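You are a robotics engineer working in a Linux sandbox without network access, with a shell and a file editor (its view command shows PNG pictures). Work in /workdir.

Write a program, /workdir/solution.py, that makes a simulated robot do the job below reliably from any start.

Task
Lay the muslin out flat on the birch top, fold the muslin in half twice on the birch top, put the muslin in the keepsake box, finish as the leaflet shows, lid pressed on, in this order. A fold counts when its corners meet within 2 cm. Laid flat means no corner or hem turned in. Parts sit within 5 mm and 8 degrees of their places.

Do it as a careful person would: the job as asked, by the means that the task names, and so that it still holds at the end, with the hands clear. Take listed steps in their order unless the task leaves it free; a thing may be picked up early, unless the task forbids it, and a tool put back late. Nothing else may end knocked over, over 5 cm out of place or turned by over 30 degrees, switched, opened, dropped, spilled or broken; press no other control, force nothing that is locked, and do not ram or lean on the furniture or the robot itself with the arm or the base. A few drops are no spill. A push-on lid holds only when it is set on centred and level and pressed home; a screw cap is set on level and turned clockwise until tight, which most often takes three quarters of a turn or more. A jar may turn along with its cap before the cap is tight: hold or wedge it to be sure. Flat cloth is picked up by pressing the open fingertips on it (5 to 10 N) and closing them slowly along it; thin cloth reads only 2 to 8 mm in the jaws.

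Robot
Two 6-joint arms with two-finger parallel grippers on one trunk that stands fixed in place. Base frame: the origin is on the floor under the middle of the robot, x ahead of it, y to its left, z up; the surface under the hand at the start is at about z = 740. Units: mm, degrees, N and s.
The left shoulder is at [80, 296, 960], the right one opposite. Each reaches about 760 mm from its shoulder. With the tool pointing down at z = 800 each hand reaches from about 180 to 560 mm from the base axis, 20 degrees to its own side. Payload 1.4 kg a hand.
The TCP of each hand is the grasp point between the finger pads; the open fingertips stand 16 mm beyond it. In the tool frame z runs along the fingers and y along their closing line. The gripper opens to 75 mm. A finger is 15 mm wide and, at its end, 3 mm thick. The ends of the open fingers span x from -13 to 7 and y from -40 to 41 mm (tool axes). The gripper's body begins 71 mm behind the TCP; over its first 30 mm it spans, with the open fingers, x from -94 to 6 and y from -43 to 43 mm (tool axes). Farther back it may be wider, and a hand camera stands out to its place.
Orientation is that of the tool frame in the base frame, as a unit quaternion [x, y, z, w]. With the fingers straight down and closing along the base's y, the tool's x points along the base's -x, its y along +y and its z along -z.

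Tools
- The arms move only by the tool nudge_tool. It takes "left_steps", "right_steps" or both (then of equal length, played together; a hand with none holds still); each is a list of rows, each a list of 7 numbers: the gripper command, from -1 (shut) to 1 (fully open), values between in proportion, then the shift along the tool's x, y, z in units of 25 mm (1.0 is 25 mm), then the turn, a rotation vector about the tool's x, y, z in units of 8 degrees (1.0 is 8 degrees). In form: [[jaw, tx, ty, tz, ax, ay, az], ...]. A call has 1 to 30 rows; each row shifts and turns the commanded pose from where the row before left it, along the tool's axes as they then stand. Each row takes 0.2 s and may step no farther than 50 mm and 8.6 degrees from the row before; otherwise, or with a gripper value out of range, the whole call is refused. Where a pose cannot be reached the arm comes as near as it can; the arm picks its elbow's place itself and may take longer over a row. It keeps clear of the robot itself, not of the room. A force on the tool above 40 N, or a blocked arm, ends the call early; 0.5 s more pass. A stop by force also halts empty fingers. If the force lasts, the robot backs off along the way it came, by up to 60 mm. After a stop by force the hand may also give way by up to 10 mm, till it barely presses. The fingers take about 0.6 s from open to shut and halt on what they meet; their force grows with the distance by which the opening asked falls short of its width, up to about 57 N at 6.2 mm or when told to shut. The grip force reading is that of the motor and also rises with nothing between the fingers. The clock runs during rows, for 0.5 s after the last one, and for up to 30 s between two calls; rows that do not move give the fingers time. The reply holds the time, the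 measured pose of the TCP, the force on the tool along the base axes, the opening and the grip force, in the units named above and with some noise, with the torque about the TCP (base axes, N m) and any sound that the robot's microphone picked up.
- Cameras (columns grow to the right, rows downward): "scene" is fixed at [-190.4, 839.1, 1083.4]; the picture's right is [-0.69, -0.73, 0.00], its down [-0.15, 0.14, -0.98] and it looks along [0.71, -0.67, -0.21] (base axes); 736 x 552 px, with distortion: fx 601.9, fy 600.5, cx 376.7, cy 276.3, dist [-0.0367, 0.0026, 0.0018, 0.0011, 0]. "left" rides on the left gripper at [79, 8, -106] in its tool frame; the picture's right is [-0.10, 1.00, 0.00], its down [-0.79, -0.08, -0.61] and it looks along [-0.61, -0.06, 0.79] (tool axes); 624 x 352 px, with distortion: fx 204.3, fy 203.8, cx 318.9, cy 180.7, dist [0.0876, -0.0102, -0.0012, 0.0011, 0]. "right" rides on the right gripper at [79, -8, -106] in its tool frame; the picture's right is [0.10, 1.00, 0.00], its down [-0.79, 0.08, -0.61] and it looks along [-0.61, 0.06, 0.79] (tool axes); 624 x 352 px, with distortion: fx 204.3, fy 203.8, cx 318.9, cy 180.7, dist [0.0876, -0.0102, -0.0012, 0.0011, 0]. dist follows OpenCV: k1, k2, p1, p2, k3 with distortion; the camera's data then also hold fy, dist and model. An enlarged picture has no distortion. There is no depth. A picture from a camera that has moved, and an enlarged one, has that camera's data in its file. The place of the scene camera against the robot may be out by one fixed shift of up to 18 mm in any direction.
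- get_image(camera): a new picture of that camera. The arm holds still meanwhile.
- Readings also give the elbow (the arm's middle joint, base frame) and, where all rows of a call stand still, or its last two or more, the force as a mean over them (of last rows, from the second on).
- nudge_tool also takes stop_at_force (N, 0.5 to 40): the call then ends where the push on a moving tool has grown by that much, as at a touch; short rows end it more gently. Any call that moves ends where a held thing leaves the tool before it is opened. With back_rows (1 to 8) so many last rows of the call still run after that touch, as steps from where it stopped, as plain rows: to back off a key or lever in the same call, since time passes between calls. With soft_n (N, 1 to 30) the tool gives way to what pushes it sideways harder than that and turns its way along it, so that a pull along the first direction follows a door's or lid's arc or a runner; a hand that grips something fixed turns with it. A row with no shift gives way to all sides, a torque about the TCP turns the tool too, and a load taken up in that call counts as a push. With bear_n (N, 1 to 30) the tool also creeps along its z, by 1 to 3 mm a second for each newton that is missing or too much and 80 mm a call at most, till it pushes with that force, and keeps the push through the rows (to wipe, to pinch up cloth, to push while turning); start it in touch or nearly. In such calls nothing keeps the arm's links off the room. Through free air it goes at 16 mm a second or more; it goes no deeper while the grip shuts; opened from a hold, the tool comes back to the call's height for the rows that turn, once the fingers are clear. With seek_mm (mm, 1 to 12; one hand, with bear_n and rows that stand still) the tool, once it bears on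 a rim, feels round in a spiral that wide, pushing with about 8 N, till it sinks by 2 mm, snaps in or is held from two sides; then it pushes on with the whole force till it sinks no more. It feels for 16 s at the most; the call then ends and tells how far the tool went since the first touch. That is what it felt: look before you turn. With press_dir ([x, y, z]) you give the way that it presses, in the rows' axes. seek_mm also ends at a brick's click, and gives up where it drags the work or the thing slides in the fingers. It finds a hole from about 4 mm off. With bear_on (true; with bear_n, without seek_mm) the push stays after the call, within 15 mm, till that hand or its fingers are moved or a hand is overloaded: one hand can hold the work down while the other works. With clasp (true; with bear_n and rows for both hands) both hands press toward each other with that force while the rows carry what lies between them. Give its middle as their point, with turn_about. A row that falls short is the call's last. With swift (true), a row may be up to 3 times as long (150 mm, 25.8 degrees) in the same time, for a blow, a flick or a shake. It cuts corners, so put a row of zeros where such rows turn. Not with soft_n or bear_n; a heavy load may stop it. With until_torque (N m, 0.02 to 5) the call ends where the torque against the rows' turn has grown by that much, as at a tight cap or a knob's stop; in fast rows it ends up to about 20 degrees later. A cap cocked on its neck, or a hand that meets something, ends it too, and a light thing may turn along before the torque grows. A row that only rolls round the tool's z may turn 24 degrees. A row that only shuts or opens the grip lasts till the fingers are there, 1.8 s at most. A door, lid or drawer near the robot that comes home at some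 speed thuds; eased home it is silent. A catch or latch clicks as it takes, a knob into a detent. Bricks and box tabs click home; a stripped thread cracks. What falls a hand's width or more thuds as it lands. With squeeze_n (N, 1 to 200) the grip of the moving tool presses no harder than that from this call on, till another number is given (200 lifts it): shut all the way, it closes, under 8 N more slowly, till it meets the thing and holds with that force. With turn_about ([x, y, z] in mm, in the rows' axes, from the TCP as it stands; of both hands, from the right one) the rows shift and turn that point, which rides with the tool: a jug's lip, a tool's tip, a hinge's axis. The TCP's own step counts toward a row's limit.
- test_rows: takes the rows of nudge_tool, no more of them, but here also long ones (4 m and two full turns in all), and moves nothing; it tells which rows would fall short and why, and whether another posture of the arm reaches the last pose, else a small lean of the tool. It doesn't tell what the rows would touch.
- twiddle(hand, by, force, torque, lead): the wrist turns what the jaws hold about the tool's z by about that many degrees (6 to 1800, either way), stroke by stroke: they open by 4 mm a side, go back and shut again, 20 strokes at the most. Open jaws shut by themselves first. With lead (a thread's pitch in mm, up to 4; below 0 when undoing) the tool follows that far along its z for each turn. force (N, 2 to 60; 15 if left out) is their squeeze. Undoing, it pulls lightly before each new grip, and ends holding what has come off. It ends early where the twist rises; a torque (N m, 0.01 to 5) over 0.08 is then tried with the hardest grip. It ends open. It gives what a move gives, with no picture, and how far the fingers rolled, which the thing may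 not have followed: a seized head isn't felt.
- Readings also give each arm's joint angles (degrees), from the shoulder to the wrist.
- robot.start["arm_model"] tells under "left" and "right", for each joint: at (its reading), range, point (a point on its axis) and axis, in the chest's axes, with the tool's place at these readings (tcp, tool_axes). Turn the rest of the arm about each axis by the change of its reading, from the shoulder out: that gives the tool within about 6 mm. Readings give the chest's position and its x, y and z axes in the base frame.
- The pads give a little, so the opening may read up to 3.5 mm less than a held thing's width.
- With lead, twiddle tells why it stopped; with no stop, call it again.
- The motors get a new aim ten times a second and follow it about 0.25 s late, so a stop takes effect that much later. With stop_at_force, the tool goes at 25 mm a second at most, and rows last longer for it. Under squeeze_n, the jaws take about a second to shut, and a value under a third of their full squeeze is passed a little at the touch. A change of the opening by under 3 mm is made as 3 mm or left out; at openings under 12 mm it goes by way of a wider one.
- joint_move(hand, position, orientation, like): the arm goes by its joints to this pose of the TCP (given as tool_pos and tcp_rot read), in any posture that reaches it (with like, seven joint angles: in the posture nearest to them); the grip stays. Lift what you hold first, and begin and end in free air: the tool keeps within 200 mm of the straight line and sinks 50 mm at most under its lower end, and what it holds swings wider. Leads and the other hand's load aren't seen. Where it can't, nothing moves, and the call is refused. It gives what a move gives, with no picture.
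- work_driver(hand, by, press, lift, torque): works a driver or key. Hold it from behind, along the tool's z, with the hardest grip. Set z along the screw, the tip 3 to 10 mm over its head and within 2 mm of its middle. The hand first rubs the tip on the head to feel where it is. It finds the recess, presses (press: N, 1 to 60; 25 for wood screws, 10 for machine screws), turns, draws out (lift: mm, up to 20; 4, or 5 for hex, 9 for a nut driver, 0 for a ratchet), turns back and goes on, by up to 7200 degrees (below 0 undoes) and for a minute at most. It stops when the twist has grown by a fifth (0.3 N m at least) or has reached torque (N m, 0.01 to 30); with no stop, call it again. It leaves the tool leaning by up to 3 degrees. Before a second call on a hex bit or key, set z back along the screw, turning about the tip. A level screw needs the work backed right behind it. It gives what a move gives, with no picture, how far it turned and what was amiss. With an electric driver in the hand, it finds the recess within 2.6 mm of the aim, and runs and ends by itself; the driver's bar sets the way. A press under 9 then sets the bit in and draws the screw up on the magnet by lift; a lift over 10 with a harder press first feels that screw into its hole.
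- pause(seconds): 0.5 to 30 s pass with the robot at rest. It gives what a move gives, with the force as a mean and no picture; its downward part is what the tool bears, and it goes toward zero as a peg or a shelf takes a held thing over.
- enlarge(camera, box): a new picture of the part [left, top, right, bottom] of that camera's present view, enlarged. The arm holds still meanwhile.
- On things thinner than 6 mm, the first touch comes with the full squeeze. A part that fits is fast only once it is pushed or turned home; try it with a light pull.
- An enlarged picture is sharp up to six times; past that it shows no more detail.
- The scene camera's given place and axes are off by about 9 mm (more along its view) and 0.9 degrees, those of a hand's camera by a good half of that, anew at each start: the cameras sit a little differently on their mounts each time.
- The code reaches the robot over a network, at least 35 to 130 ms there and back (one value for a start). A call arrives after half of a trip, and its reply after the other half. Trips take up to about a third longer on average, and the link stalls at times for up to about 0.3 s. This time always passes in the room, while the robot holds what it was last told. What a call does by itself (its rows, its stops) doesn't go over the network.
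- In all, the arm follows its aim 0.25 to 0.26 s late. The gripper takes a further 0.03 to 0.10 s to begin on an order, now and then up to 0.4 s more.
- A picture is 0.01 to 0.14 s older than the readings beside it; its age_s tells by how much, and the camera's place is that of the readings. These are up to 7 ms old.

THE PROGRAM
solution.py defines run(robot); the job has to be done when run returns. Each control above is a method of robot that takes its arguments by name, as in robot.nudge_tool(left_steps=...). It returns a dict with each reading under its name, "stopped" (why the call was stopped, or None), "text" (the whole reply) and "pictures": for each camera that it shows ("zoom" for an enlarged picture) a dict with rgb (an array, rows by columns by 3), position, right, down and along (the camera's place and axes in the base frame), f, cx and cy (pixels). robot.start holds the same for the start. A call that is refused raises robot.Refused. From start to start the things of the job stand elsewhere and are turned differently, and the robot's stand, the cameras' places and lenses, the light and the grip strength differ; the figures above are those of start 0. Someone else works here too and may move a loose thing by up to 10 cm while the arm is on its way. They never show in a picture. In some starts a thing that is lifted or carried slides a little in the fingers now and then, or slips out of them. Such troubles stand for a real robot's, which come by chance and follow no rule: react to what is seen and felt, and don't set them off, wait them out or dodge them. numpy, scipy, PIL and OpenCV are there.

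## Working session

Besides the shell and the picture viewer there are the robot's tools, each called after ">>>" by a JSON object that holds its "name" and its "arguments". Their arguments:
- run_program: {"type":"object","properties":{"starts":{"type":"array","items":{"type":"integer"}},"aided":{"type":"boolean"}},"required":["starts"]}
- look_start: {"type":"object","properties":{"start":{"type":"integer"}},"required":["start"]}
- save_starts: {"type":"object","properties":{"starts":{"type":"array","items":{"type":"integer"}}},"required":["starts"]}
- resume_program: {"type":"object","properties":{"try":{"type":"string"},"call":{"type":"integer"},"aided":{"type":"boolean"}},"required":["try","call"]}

Start 0 reads:
time_s: 0.0
left_tool_pos: [319.4, 233.7, 969.6]
left_tcp_rot: [0.0, 1.0, 0.002, 0.002]
left_wrist_force: [-0.7, -0.8, 0.6]
left_ft_torque: [0.0, 0.0, 0.02]
left_gripper_width: 75.0
left_grip_force: 0.1
left_joint angles: [12.5, 8.3, 0.0, 98.1, 73.5, 90.2, 12.5]
left_elbow: [117.1, 287.2, 1221.1]
right_tool_pos: [286.5, -422.5, 967.8]
right_tcp_rot: [0.001, 1.0, -0.004, -0.005]
right_wrist_force: [0.2, 0.1, 0.4]
right_ft_torque: [-0.01, 0.01, 0.01]
right_gripper_width: 75.0
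right_grip_force: 0.2
right_joint angles: [-23.9, 5.8, 0.0, 101.3, 73.2, 90.7, -23.8]
right_elbow: [103.0, -319.0, 1223.0]
chest position: [-0.1, 0.0, 959.9]
chest axes: [[1.0, 0.0, 0.0], [0.0, 1.0, 0.0], [0.0, 0.0, 1.0]]
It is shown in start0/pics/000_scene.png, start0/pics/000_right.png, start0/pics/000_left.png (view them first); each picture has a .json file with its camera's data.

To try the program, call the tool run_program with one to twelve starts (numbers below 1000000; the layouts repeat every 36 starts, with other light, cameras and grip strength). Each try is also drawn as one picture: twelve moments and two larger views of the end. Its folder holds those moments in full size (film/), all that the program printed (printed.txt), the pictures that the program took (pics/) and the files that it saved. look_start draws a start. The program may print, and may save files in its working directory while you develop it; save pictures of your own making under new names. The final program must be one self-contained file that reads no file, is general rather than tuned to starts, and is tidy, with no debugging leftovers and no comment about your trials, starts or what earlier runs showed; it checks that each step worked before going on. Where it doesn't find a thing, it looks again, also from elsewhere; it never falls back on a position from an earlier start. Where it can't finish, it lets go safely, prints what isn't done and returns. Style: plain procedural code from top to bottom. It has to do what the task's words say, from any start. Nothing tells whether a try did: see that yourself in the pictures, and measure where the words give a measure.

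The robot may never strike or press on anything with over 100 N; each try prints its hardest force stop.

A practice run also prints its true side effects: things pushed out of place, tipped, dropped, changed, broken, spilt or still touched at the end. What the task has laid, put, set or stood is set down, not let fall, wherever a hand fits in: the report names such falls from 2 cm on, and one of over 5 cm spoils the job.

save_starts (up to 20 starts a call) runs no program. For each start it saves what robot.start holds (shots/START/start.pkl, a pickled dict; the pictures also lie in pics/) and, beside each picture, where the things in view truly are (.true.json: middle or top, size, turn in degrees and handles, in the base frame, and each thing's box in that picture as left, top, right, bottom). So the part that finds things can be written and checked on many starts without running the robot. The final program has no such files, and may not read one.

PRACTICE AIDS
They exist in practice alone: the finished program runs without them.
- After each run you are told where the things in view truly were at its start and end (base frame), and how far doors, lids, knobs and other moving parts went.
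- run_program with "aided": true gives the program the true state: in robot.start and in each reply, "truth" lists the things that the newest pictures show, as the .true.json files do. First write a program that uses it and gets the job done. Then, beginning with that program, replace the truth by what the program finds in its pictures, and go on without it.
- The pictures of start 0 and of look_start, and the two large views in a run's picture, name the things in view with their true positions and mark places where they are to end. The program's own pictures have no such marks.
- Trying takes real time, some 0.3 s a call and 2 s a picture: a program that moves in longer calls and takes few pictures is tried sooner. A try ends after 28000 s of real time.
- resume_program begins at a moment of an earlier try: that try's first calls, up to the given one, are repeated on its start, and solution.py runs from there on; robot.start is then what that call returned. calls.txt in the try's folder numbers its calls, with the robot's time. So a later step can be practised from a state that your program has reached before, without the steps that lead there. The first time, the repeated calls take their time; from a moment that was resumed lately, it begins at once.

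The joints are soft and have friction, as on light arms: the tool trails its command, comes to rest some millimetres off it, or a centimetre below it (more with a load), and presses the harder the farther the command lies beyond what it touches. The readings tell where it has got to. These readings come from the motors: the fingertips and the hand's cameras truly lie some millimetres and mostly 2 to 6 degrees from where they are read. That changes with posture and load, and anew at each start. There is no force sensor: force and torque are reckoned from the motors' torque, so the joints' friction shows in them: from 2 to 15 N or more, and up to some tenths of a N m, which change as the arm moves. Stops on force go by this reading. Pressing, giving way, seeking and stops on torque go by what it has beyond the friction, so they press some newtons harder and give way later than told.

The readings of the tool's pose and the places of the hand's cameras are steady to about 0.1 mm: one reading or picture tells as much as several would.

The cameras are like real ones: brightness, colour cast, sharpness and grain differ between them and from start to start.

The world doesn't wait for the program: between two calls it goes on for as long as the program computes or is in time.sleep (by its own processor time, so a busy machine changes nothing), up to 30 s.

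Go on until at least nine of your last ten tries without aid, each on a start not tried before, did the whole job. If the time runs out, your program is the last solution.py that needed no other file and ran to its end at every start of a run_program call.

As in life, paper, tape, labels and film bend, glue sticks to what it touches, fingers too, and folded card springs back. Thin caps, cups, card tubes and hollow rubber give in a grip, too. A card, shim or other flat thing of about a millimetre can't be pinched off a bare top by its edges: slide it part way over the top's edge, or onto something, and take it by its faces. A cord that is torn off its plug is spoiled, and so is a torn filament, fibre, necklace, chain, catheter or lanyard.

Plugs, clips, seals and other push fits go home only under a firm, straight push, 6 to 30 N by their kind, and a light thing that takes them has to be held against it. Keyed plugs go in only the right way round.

```bash
cd /workdir; ls -laR . | head -50; cat start0/pics/*.json; nproc; free -g; python3 -V
```

```text
.:
total 16
drwxr-xr-x  4 agent agent 4096 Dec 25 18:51 .
drwxr-xr-x 22 root  root  4096 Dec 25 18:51 ..
drwxr-xr-x  2 agent agent 4096 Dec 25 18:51 pics
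drwxr-xr-x  3 agent agent 4096 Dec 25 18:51 start0

./pics:
total 8
drwxr-xr-x 2 agent agent 4096 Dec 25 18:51 .
drwxr-xr-x 4 agent agent 4096 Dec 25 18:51 ..

./start0:
total 12
drwxr-xr-x 3 agent agent 4096 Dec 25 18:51 .
drwxr-xr-x 4 agent agent 4096 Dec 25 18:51 ..
drwxr-xr-x 2 agent agent 4096 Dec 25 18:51 pics

./start0/pics:
total 1236
drwxr-xr-x 2 agent agent   4096 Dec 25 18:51 .
drwxr-xr-x 3 agent agent   4096 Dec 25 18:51 ..
-rw-r--r-- 1 agent agent    275 Jan  1  1970 000_left.json
-rw-r--r-- 1 agent agent 335290 Jan  1  1970 000_left.png
-rw-r--r-- 1 agent agent    276 Jan  1  1970 000_right.json
-rw-r--r-- 1 agent agent 291013 Jan  1  1970 000_right.png
-rw-r--r-- 1 agent agent    275 Jan  1  1970 000_scene.json
-rw-r--r-- 1 agent agent 613110 Jan  1  1970 000_scene.png
{"position": [238.6, 240.7, 1075.8], "right": [0.0968, 0.9953, 0.0028], "down": [0.7842, -0.078, 0.6155], "along": [0.6128, -0.0574, -0.7881], "f": 204.3, "cx": 318.9, "cy": 180.7, "fy": 203.8, "dist": [0.0876, -0.0102, -0.0012, 0.0011, 0], "model": "radial", "age_s": 0.121}{"position": [208.1, -429.6, 1076.3], "right": [-0.0965, 0.9953, -0.0087], "down": [0.793, 0.0821, 0.6037], "along": [0.6016, 0.0513, -0.7972], "f": 204.3, "cx": 318.9, "cy": 180.7, "fy": 203.8, "dist": [0.0876, -0.0102, -0.0012, 0.0011, 0], "model": "radial", "age_s": 0.115}{"position": [-190.4, 839.1, 1083.4], "right": [-0.688, -0.7257, 0.0], "down": [-0.1511, 0.1433, -0.9781], "along": [0.7098, -0.6729, -0.2082], "f": 601.9, "cx": 376.7, "cy": 276.3, "fy": 600.5, "dist": [-0.0367, 0.0026, 0.0018, 0.0011, 0], "model": "radial", "age_s": 0.114}2
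               total        used        free      shared  buff/cache   available
Mem:               3           0           3           0           0           3
Swap:              0           0           0
Python 3.13.15
```

View /workdir/start0/pics/000_scene.png

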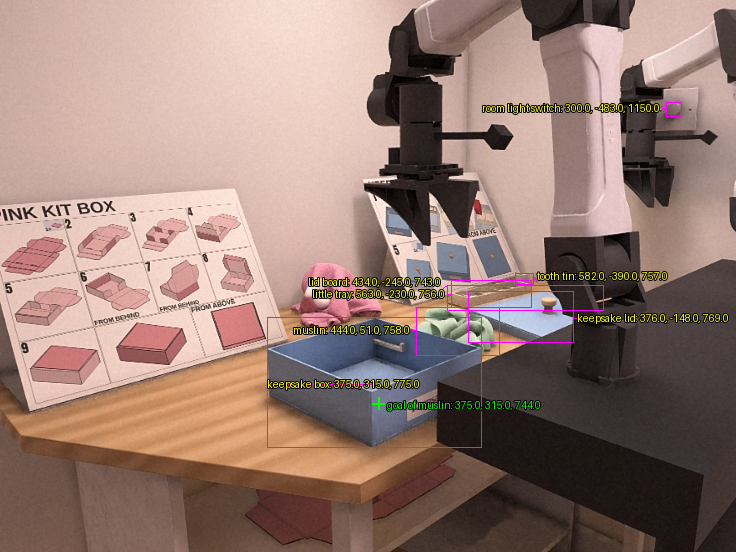

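View /workdir/start0/pics/000_left.png

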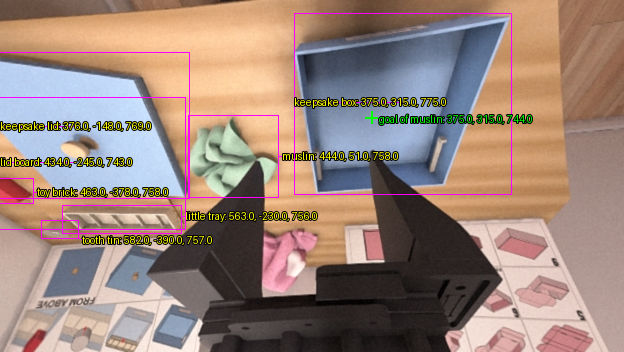

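View /workdir/start0/pics/000_right.png

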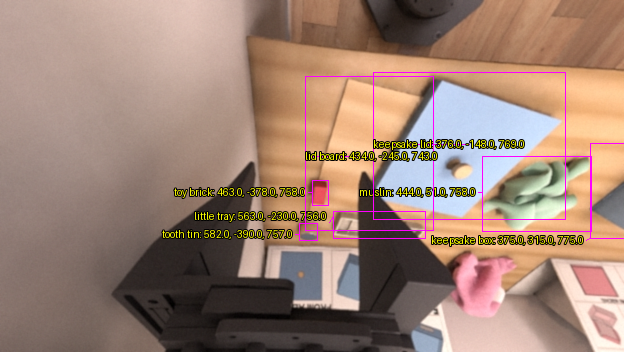

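>>> {"name": "save_starts", "arguments": {"starts": [0,1,2,3,4,5,6,7,8,9,10,11,12,13,14,15,16,17]}}

```text
shots/0: start.pkl, pics/000_scene.true.json, pics/000_right.true.json, pics/000_left.true.json
shots/1: start.pkl, pics/000_scene.true.json, pics/000_right.true.json, pics/000_left.true.json
shots/2: start.pkl, pics/000_scene.true.json, pics/000_right.true.json, pics/000_left.true.json
shots/3: start.pkl, pics/000_scene.true.json, pics/000_right.true.json, pics/000_left.true.json
shots/4: start.pkl, pics/000_scene.true.json, pics/000_right.true.json, pics/000_left.true.json
shots/5: start.pkl, pics/000_scene.true.json, pics/000_right.true.json, pics/000_left.true.json
shots/6: start.pkl, pics/000_scene.true.json, pics/000_right.true.json, pics/000_left.true.json
shots/7: start.pkl, pics/000_scene.true.json, pics/000_right.true.json, pics/000_left.true.json
shots/8: start.pkl, pics/000_scene.true.json, pics/000_right.true.json, pics/000_left.true.json
shots/9: start.pkl, pics/000_scene.true.json, pics/000_right.true.json, pics/000_left.true.json
shots/10: start.pkl, pics/000_scene.true.json, pics/000_right.true.json, pics/000_left.true.json
shots/11: start.pkl, pics/000_scene.true.json, pics/000_right.true.json, pics/000_left.true.json
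shots/12: start.pkl, pics/000_scene.true.json, pics/000_right.true.json, pics/000_left.true.json
shots/13: start.pkl, pics/000_scene.true.json, pics/000_right.true.json, pics/000_left.true.json
shots/14: start.pkl, pics/000_scene.true.json, pics/000_right.true.json, pics/000_left.true.json
shots/15: start.pkl, pics/000_scene.true.json, pics/000_right.true.json, pics/000_left.true.json
shots/16: start.pkl, pics/000_scene.true.json, pics/000_right.true.json, pics/000_left.true.json
shots/17: start.pkl, pics/000_scene.true.json, pics/000_right.true.json, pics/000_left.true.json
```

>>> {"name": "look_start", "arguments": {"start": 1}}

```text
time_s: 0.0
left_tool_pos: [341.3, 196.5, 969.6]
left_tcp_rot: [0.002, 1.0, -0.003, -0.001]
left_wrist_force: [-0.5, -0.3, -0.3]
left_ft_torque: [-0.02, -0.02, 0.02]
left_gripper_width: 75.0
left_grip_force: 0.1
left_joint angles: [17.5, 15.2, 0.0, 89.7, 75.1, 89.6, 17.2]
left_elbow: [145.0, 272.9, 1215.0]
right_tool_pos: [285.9, -424.2, 992.4]
right_tcp_rot: [0.002, 1.0, -0.006, -0.005]
right_wrist_force: [0.1, 0.1, 0.0]
right_ft_torque: [0.02, 0.0, 0.07]
right_gripper_width: 75.0
right_grip_force: 0.0
right_joint angles: [-24.3, 5.7, 0.0, 96.0, 78.6, 90.8, -24.0]
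right_elbow: [102.1, -318.8, 1223.1]
chest position: [-0.0, 0.1, 960.1]
chest axes: [[1.0, 0.0, 0.0], [0.0, 1.0, 0.0], [0.0, 0.0, 1.0]]
pictures: runs/002_start1/pics/000_scene.png, runs/002_start1/pics/000_right.png, runs/002_start1/pics/000_left.png
```

```bash
cd /workdir; ls -R shots/0 runs; cat shots/0/pics/000_scene.true.json; echo; python3 -c "
import pickle
d=pickle.load(open('shots/0/start.pkl','rb'))
for k,v in d.items():
    if k=='pictures':
        for c,p in v.items(): print(c,{a:(b if a!='rgb' else b.shape) for a,b in p.items()})
    else: print(k,repr(v))
"; pip list 2>/dev/null
```

```text
runs:
002_start1

runs/002_start1:
pics

runs/002_start1/pics:
000_left.json
000_left.png
000_right.json
000_right.png
000_scene.json
000_scene.png

shots/0:
pics
start.pkl

shots/0/pics:
000_left.json
000_left.png
000_left.true.json
000_right.json
000_right.png
000_right.true.json
000_scene.json
000_scene.png
000_scene.true.json
{"time_s": 0.0, "things": [{"name": "muslin", "centre": [444.0, 51.0, 758.0], "corners": [[455.0, 136.0, 743.0], [354.0, 88.0, 747.0], [417.0, -8.0, 752.0], [508.0, -1.0, 742.0]], "top_z": 792.0, "own_corners": [[354.0, 88.0, 747.0], [394.0, 5.0, 741.0], [508.0, -1.0, 742.0], [453.0, 124.0, 741.0]], "lies_open": 0.21, "box": [416, 307, 499, 355]}, {"name": "birch top", "top": [536.0, -5.0, 740.0], "size": [970.0, 612.0], "yaw": -90.0}, {"name": "keepsake box inside", "top": [375.0, 315.0, 744.0], "size": [200.0, 200.0], "yaw": -90.0}, {"name": "little tray", "centre": [563.0, -230.0, 756.0], "size": [199.0, 56.0, 20.0], "yaw": -98.0, "tilt": 0, "foot_top_z": [746.0, 766.0], "box": [451, 280, 531, 307]}, {"name": "tooth tin", "centre": [582.0, -390.0, 757.0], "size": [41.0, 41.0, 25.0], "yaw": 61.0, "tilt": 16, "foot_top_z": [738.0, 777.0], "box":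 [515, 273, 533, 284]}, {"name": "toy brick", "centre": [463.0, -378.0, 758.0], "size": [25.0, 45.0, 24.0], "yaw": -91.0, "tilt": 0, "foot_top_z": [746.0, 770.0]}, {"name": "keepsake lid", "centre": [376.0, -148.0, 769.0], "size": [216.0, 216.0, 47.0], "yaw": -102.0, "tilt": 2, "foot_top_z": [740.0, 797.0], "box": [468, 291, 573, 342]}, {"name": "room light switch", "centre": [300.0, -483.0, 1150.0], "handles": [[300.0, -478.0, 1150.0]], "moves": "slides", "axis": [0.0, -1.0, 0.0], "now": -0.0, "shut_open": [0.0, 4.0], "box": [666, 102, 681, 116]}, {"name": "keepsake box", "centre": [375.0, 315.0, 775.0], "size": [208.0, 208.0, 70.0], "yaw": -90.0, "tilt": 0, "foot_top_z": [740.0, 810.0], "box": [267, 317, 481, 447]}, {"name": "lid board", "centre": [434.0, -245.0, 743.0], "size": [270.0, 320.0, 6.0], "yaw": -98.0, "tilt": 0, "foot_top_z": [740.0, 746.0], "box": [447, 285, 603, 310]}]}
stopped None
text 'time_s: 0.0\nleft_tool_pos: [319.4, 233.7, 969.6]\nleft_tcp_rot: [0.0, 1.0, 0.002, 0.002]\nleft_wrist_force: [-0.7, -0.8, 0.6]\nleft_ft_torque: [0.0, 0.0, 0.02]\nleft_gripper_width: 75.0\nleft_grip_force: 0.1\nleft_joint angles: [12.5, 8.3, 0.0, 98.1, 73.5, 90.2, 12.5]\nleft_elbow: [117.1, 287.2, 1221.1]\nright_tool_pos: [286.5, -422.5, 967.8]\nright_tcp_rot: [0.001, 1.0, -0.004, -0.005]\nright_wrist_force: [0.2, 0.1, 0.4]\nright_ft_torque: [-0.01, 0.01, 0.01]\nright_gripper_width: 75.0\nright_grip_force: 0.2\nright_joint angles: [-23.9, 5.8, 0.0, 101.3, 73.2, 90.7, -23.8]\nright_elbow: [103.0, -319.0, 1223.0]\nchest position: [-0.1, 0.0, 959.9]\nchest axes: [[1.0, 0.0, 0.0], [0.0, 1.0, 0.0], [0.0, 0.0, 1.0]]'
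time_s 0.0
left_tool_pos [319.4, 233.7, 969.6]
left_tcp_rot [0.0, 1.0, 0.002, 0.002]
left_wrist_force [-0.7, -0.8, 0.6]
left_ft_torque [0.0, 0.0, 0.02]
left_gripper_width 75.0
left_grip_force 0.1
left_joint angles [12.5, 8.3, 0.0, 98.1, 73.5, 90.2, 12.5]
left_elbow [117.1, 287.2, 1221.1]
right_tool_pos [286.5, -422.5, 967.8]
right_tcp_rot [0.001, 1.0, -0.004, -0.005]
right_wrist_force [0.2, 0.1, 0.4]
right_ft_torque [-0.01, 0.01, 0.01]
right_gripper_width 75.0
right_grip_force 0.2
right_joint angles [-23.9, 5.8, 0.0, 101.3, 73.2, 90.7, -23.8]
right_elbow [103.0, -319.0, 1223.0]
chest position [-0.1, 0.0, 959.9]
chest axes [[1.0, 0.0, 0.0], [0.0, 1.0, 0.0], [0.0, 0.0, 1.0]]
scene {'position': array([-190.4,  839.1, 1083.4]), 'right': array([-0.688 , -0.7257,  0.    ]), 'down': array([-0.1511,  0.1433, -0.9781]), 'along': array([ 0.7098, -0.6729, -0.2082]), 'f': 601.9, 'cx': 376.7, 'cy': 276.3, 'fy': 600.5, 'dist': array([-0.0367,  0.0026,  0.0018,  0.0011,  0.    ]), 'model': 'radial', 'age_s': 0.114, 'rgb': (552, 736, 3)}
right {'position': array([ 208.1, -429.6, 1076.3]), 'right': array([-0.0965,  0.9953, -0.0087]), 'down': array([0.793 , 0.0821, 0.6037]), 'along': array([ 0.6016,  0.0513, -0.7972]), 'f': 204.3, 'cx': 318.9, 'cy': 180.7, 'fy': 203.8, 'dist': array([ 0.0876, -0.0102, -0.0012,  0.0011,  0.    ]), 'model': 'radial', 'age_s': 0.115, 'rgb': (352, 624, 3)}
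left {'position': array([ 238.6,  240.7, 1075.8]), 'right': array([0.0968, 0.9953, 0.0028]), 'down': array([ 0.7842, -0.078 ,  0.6155]), 'along': array([ 0.6128, -0.0574, -0.7881]), 'f': 204.3, 'cx': 318.9, 'cy': 180.7, 'fy': 203.8, 'dist': array([ 0.0876, -0.0102, -0.0012,  0.0011,  0.    ]), 'model': 'radial', 'age_s': 0.121, 'rgb': (352, 624, 3)}
arm_model {'left': {'at': [12.47, 8.27, 0.0, 98.05, 73.51, 90.21, 12.45], 'range': [[-148.0, 173.0], [-88.0, 118.0], [0.0, 0.0], [2.0, 175.0], [-88.0, 88.0], [2.0, 178.0], [-118.0, 118.0]], 'point': [[60.0, 300.0, -40.9], [79.5, 295.7, 0.0], [79.5, 295.7, 0.0], [116.6, 287.5, 261.3], [362.7, 233.0, 250.0], [401.4, 224.5, 176.1], [363.0, 233.1, 140.7]], 'axis': [[0.0, 0.0, -1.0], [0.216, 0.9764, 0.0], [0.0, 0.0, 0.0], [0.216, 0.9764, 0.0], [0.216, 0.9764, 0.0], [0.9764, -0.2159, 0.0028], [-0.0035, -0.0029, 1.0]], 'slides': [False, False, False, False, False, False, False], 'tcp': [319.4, 233.5, 9.5], 'tool_axes': [[-1.0, 0.0003, -0.0035], [0.0003, 1.0, 0.0029], [0.0035, 0.0029, -1.0]]}, 'right': {'at': [-23.94, 5.8, 0.0, 101.34, 73.2, 90.73, -23.82], 'range': [[-148.0, 173.0], [-88.0, 118.0], [0.0, 0.0], [2.0, 175.0], [-88.0, 88.0], [2.0, 178.0], [-118.0, 118.0]], 'point': [[60.0, -300.0, -40.9], [78.3, -308.1, 0.0], [78.3, -308.1, 0.0], [102.7, -318.9, 262.6], [332.8, -421.1, 247.8], [368.5, -437.0, 173.5], [332.0, -421.3, 138.5]], 'axis': [[0.0, 0.0, 1.0], [0.4058, 0.914, 0.0], [0.0, 0.0, 0.0], [0.4058, 0.914, 0.0], [0.4058, 0.914, 0.0], [-0.914, 0.4057, 0.0061], [-0.0107, -0.0092, -0.9999]], 'slides': [False, False, False, False, False, False, False], 'tcp': [286.6, -422.4, 7.9], 'tool_axes': [[-0.9999, 0.0021, 0.0107], [0.002, 1.0, -0.0092], [-0.0107, -0.0092, -0.9999]]}}
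```

View /workdir/runs/002_start1/pics/000_scene.png

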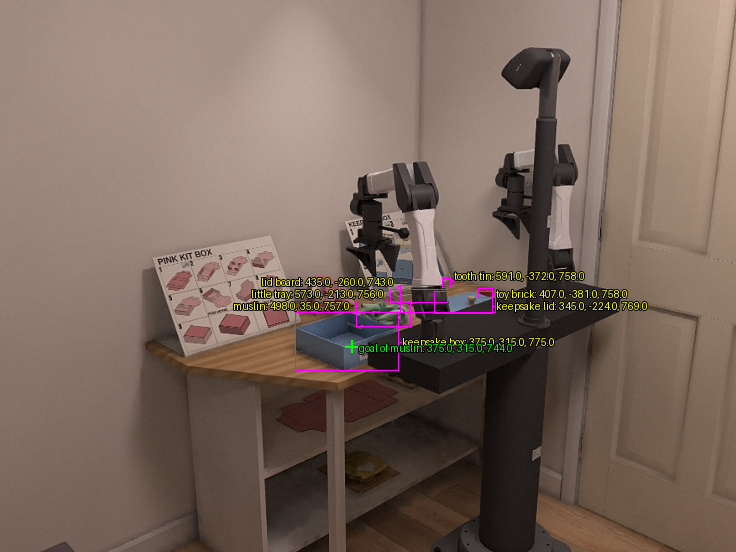

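>>> {"name": "save_starts", "arguments": {"starts": [18,19,20,21,22,23,24,25,26,27,28,29,30,31,32,33,34,35]}}

```text
shots/18: start.pkl, pics/000_scene.true.json, pics/000_right.true.json, pics/000_left.true.json
shots/19: start.pkl, pics/000_scene.true.json, pics/000_right.true.json, pics/000_left.true.json
shots/20: start.pkl, pics/000_scene.true.json, pics/000_right.true.json, pics/000_left.true.json
shots/21: start.pkl, pics/000_scene.true.json, pics/000_right.true.json, pics/000_left.true.json
shots/22: start.pkl, pics/000_scene.true.json, pics/000_right.true.json, pics/000_left.true.json
shots/23: start.pkl, pics/000_scene.true.json, pics/000_right.true.json, pics/000_left.true.json
shots/24: start.pkl, pics/000_scene.true.json, pics/000_right.true.json, pics/000_left.true.json
shots/25: start.pkl, pics/000_scene.true.json, pics/000_right.true.json, pics/000_left.true.json
shots/26: start.pkl, pics/000_scene.true.json, pics/000_right.true.json, pics/000_left.true.json
shots/27: start.pkl, pics/000_scene.true.json, pics/000_right.true.json, pics/000_left.true.json
shots/28: start.pkl, pics/000_scene.true.json, pics/000_right.true.json, pics/000_left.true.json
shots/29: start.pkl, pics/000_scene.true.json, pics/000_right.true.json, pics/000_left.true.json
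shots/30: start.pkl, pics/000_scene.true.json, pics/000_right.true.json, pics/000_left.true.json
shots/31: start.pkl, pics/000_scene.true.json, pics/000_right.true.json, pics/000_left.true.json
shots/32: start.pkl, pics/000_scene.true.json, pics/000_right.true.json, pics/000_left.true.json
shots/33: start.pkl, pics/000_scene.true.json, pics/000_right.true.json, pics/000_left.true.json
shots/34: start.pkl, pics/000_scene.true.json, pics/000_right.true.json, pics/000_left.true.json
shots/35: start.pkl, pics/000_scene.true.json, pics/000_right.true.json, pics/000_left.true.json
```

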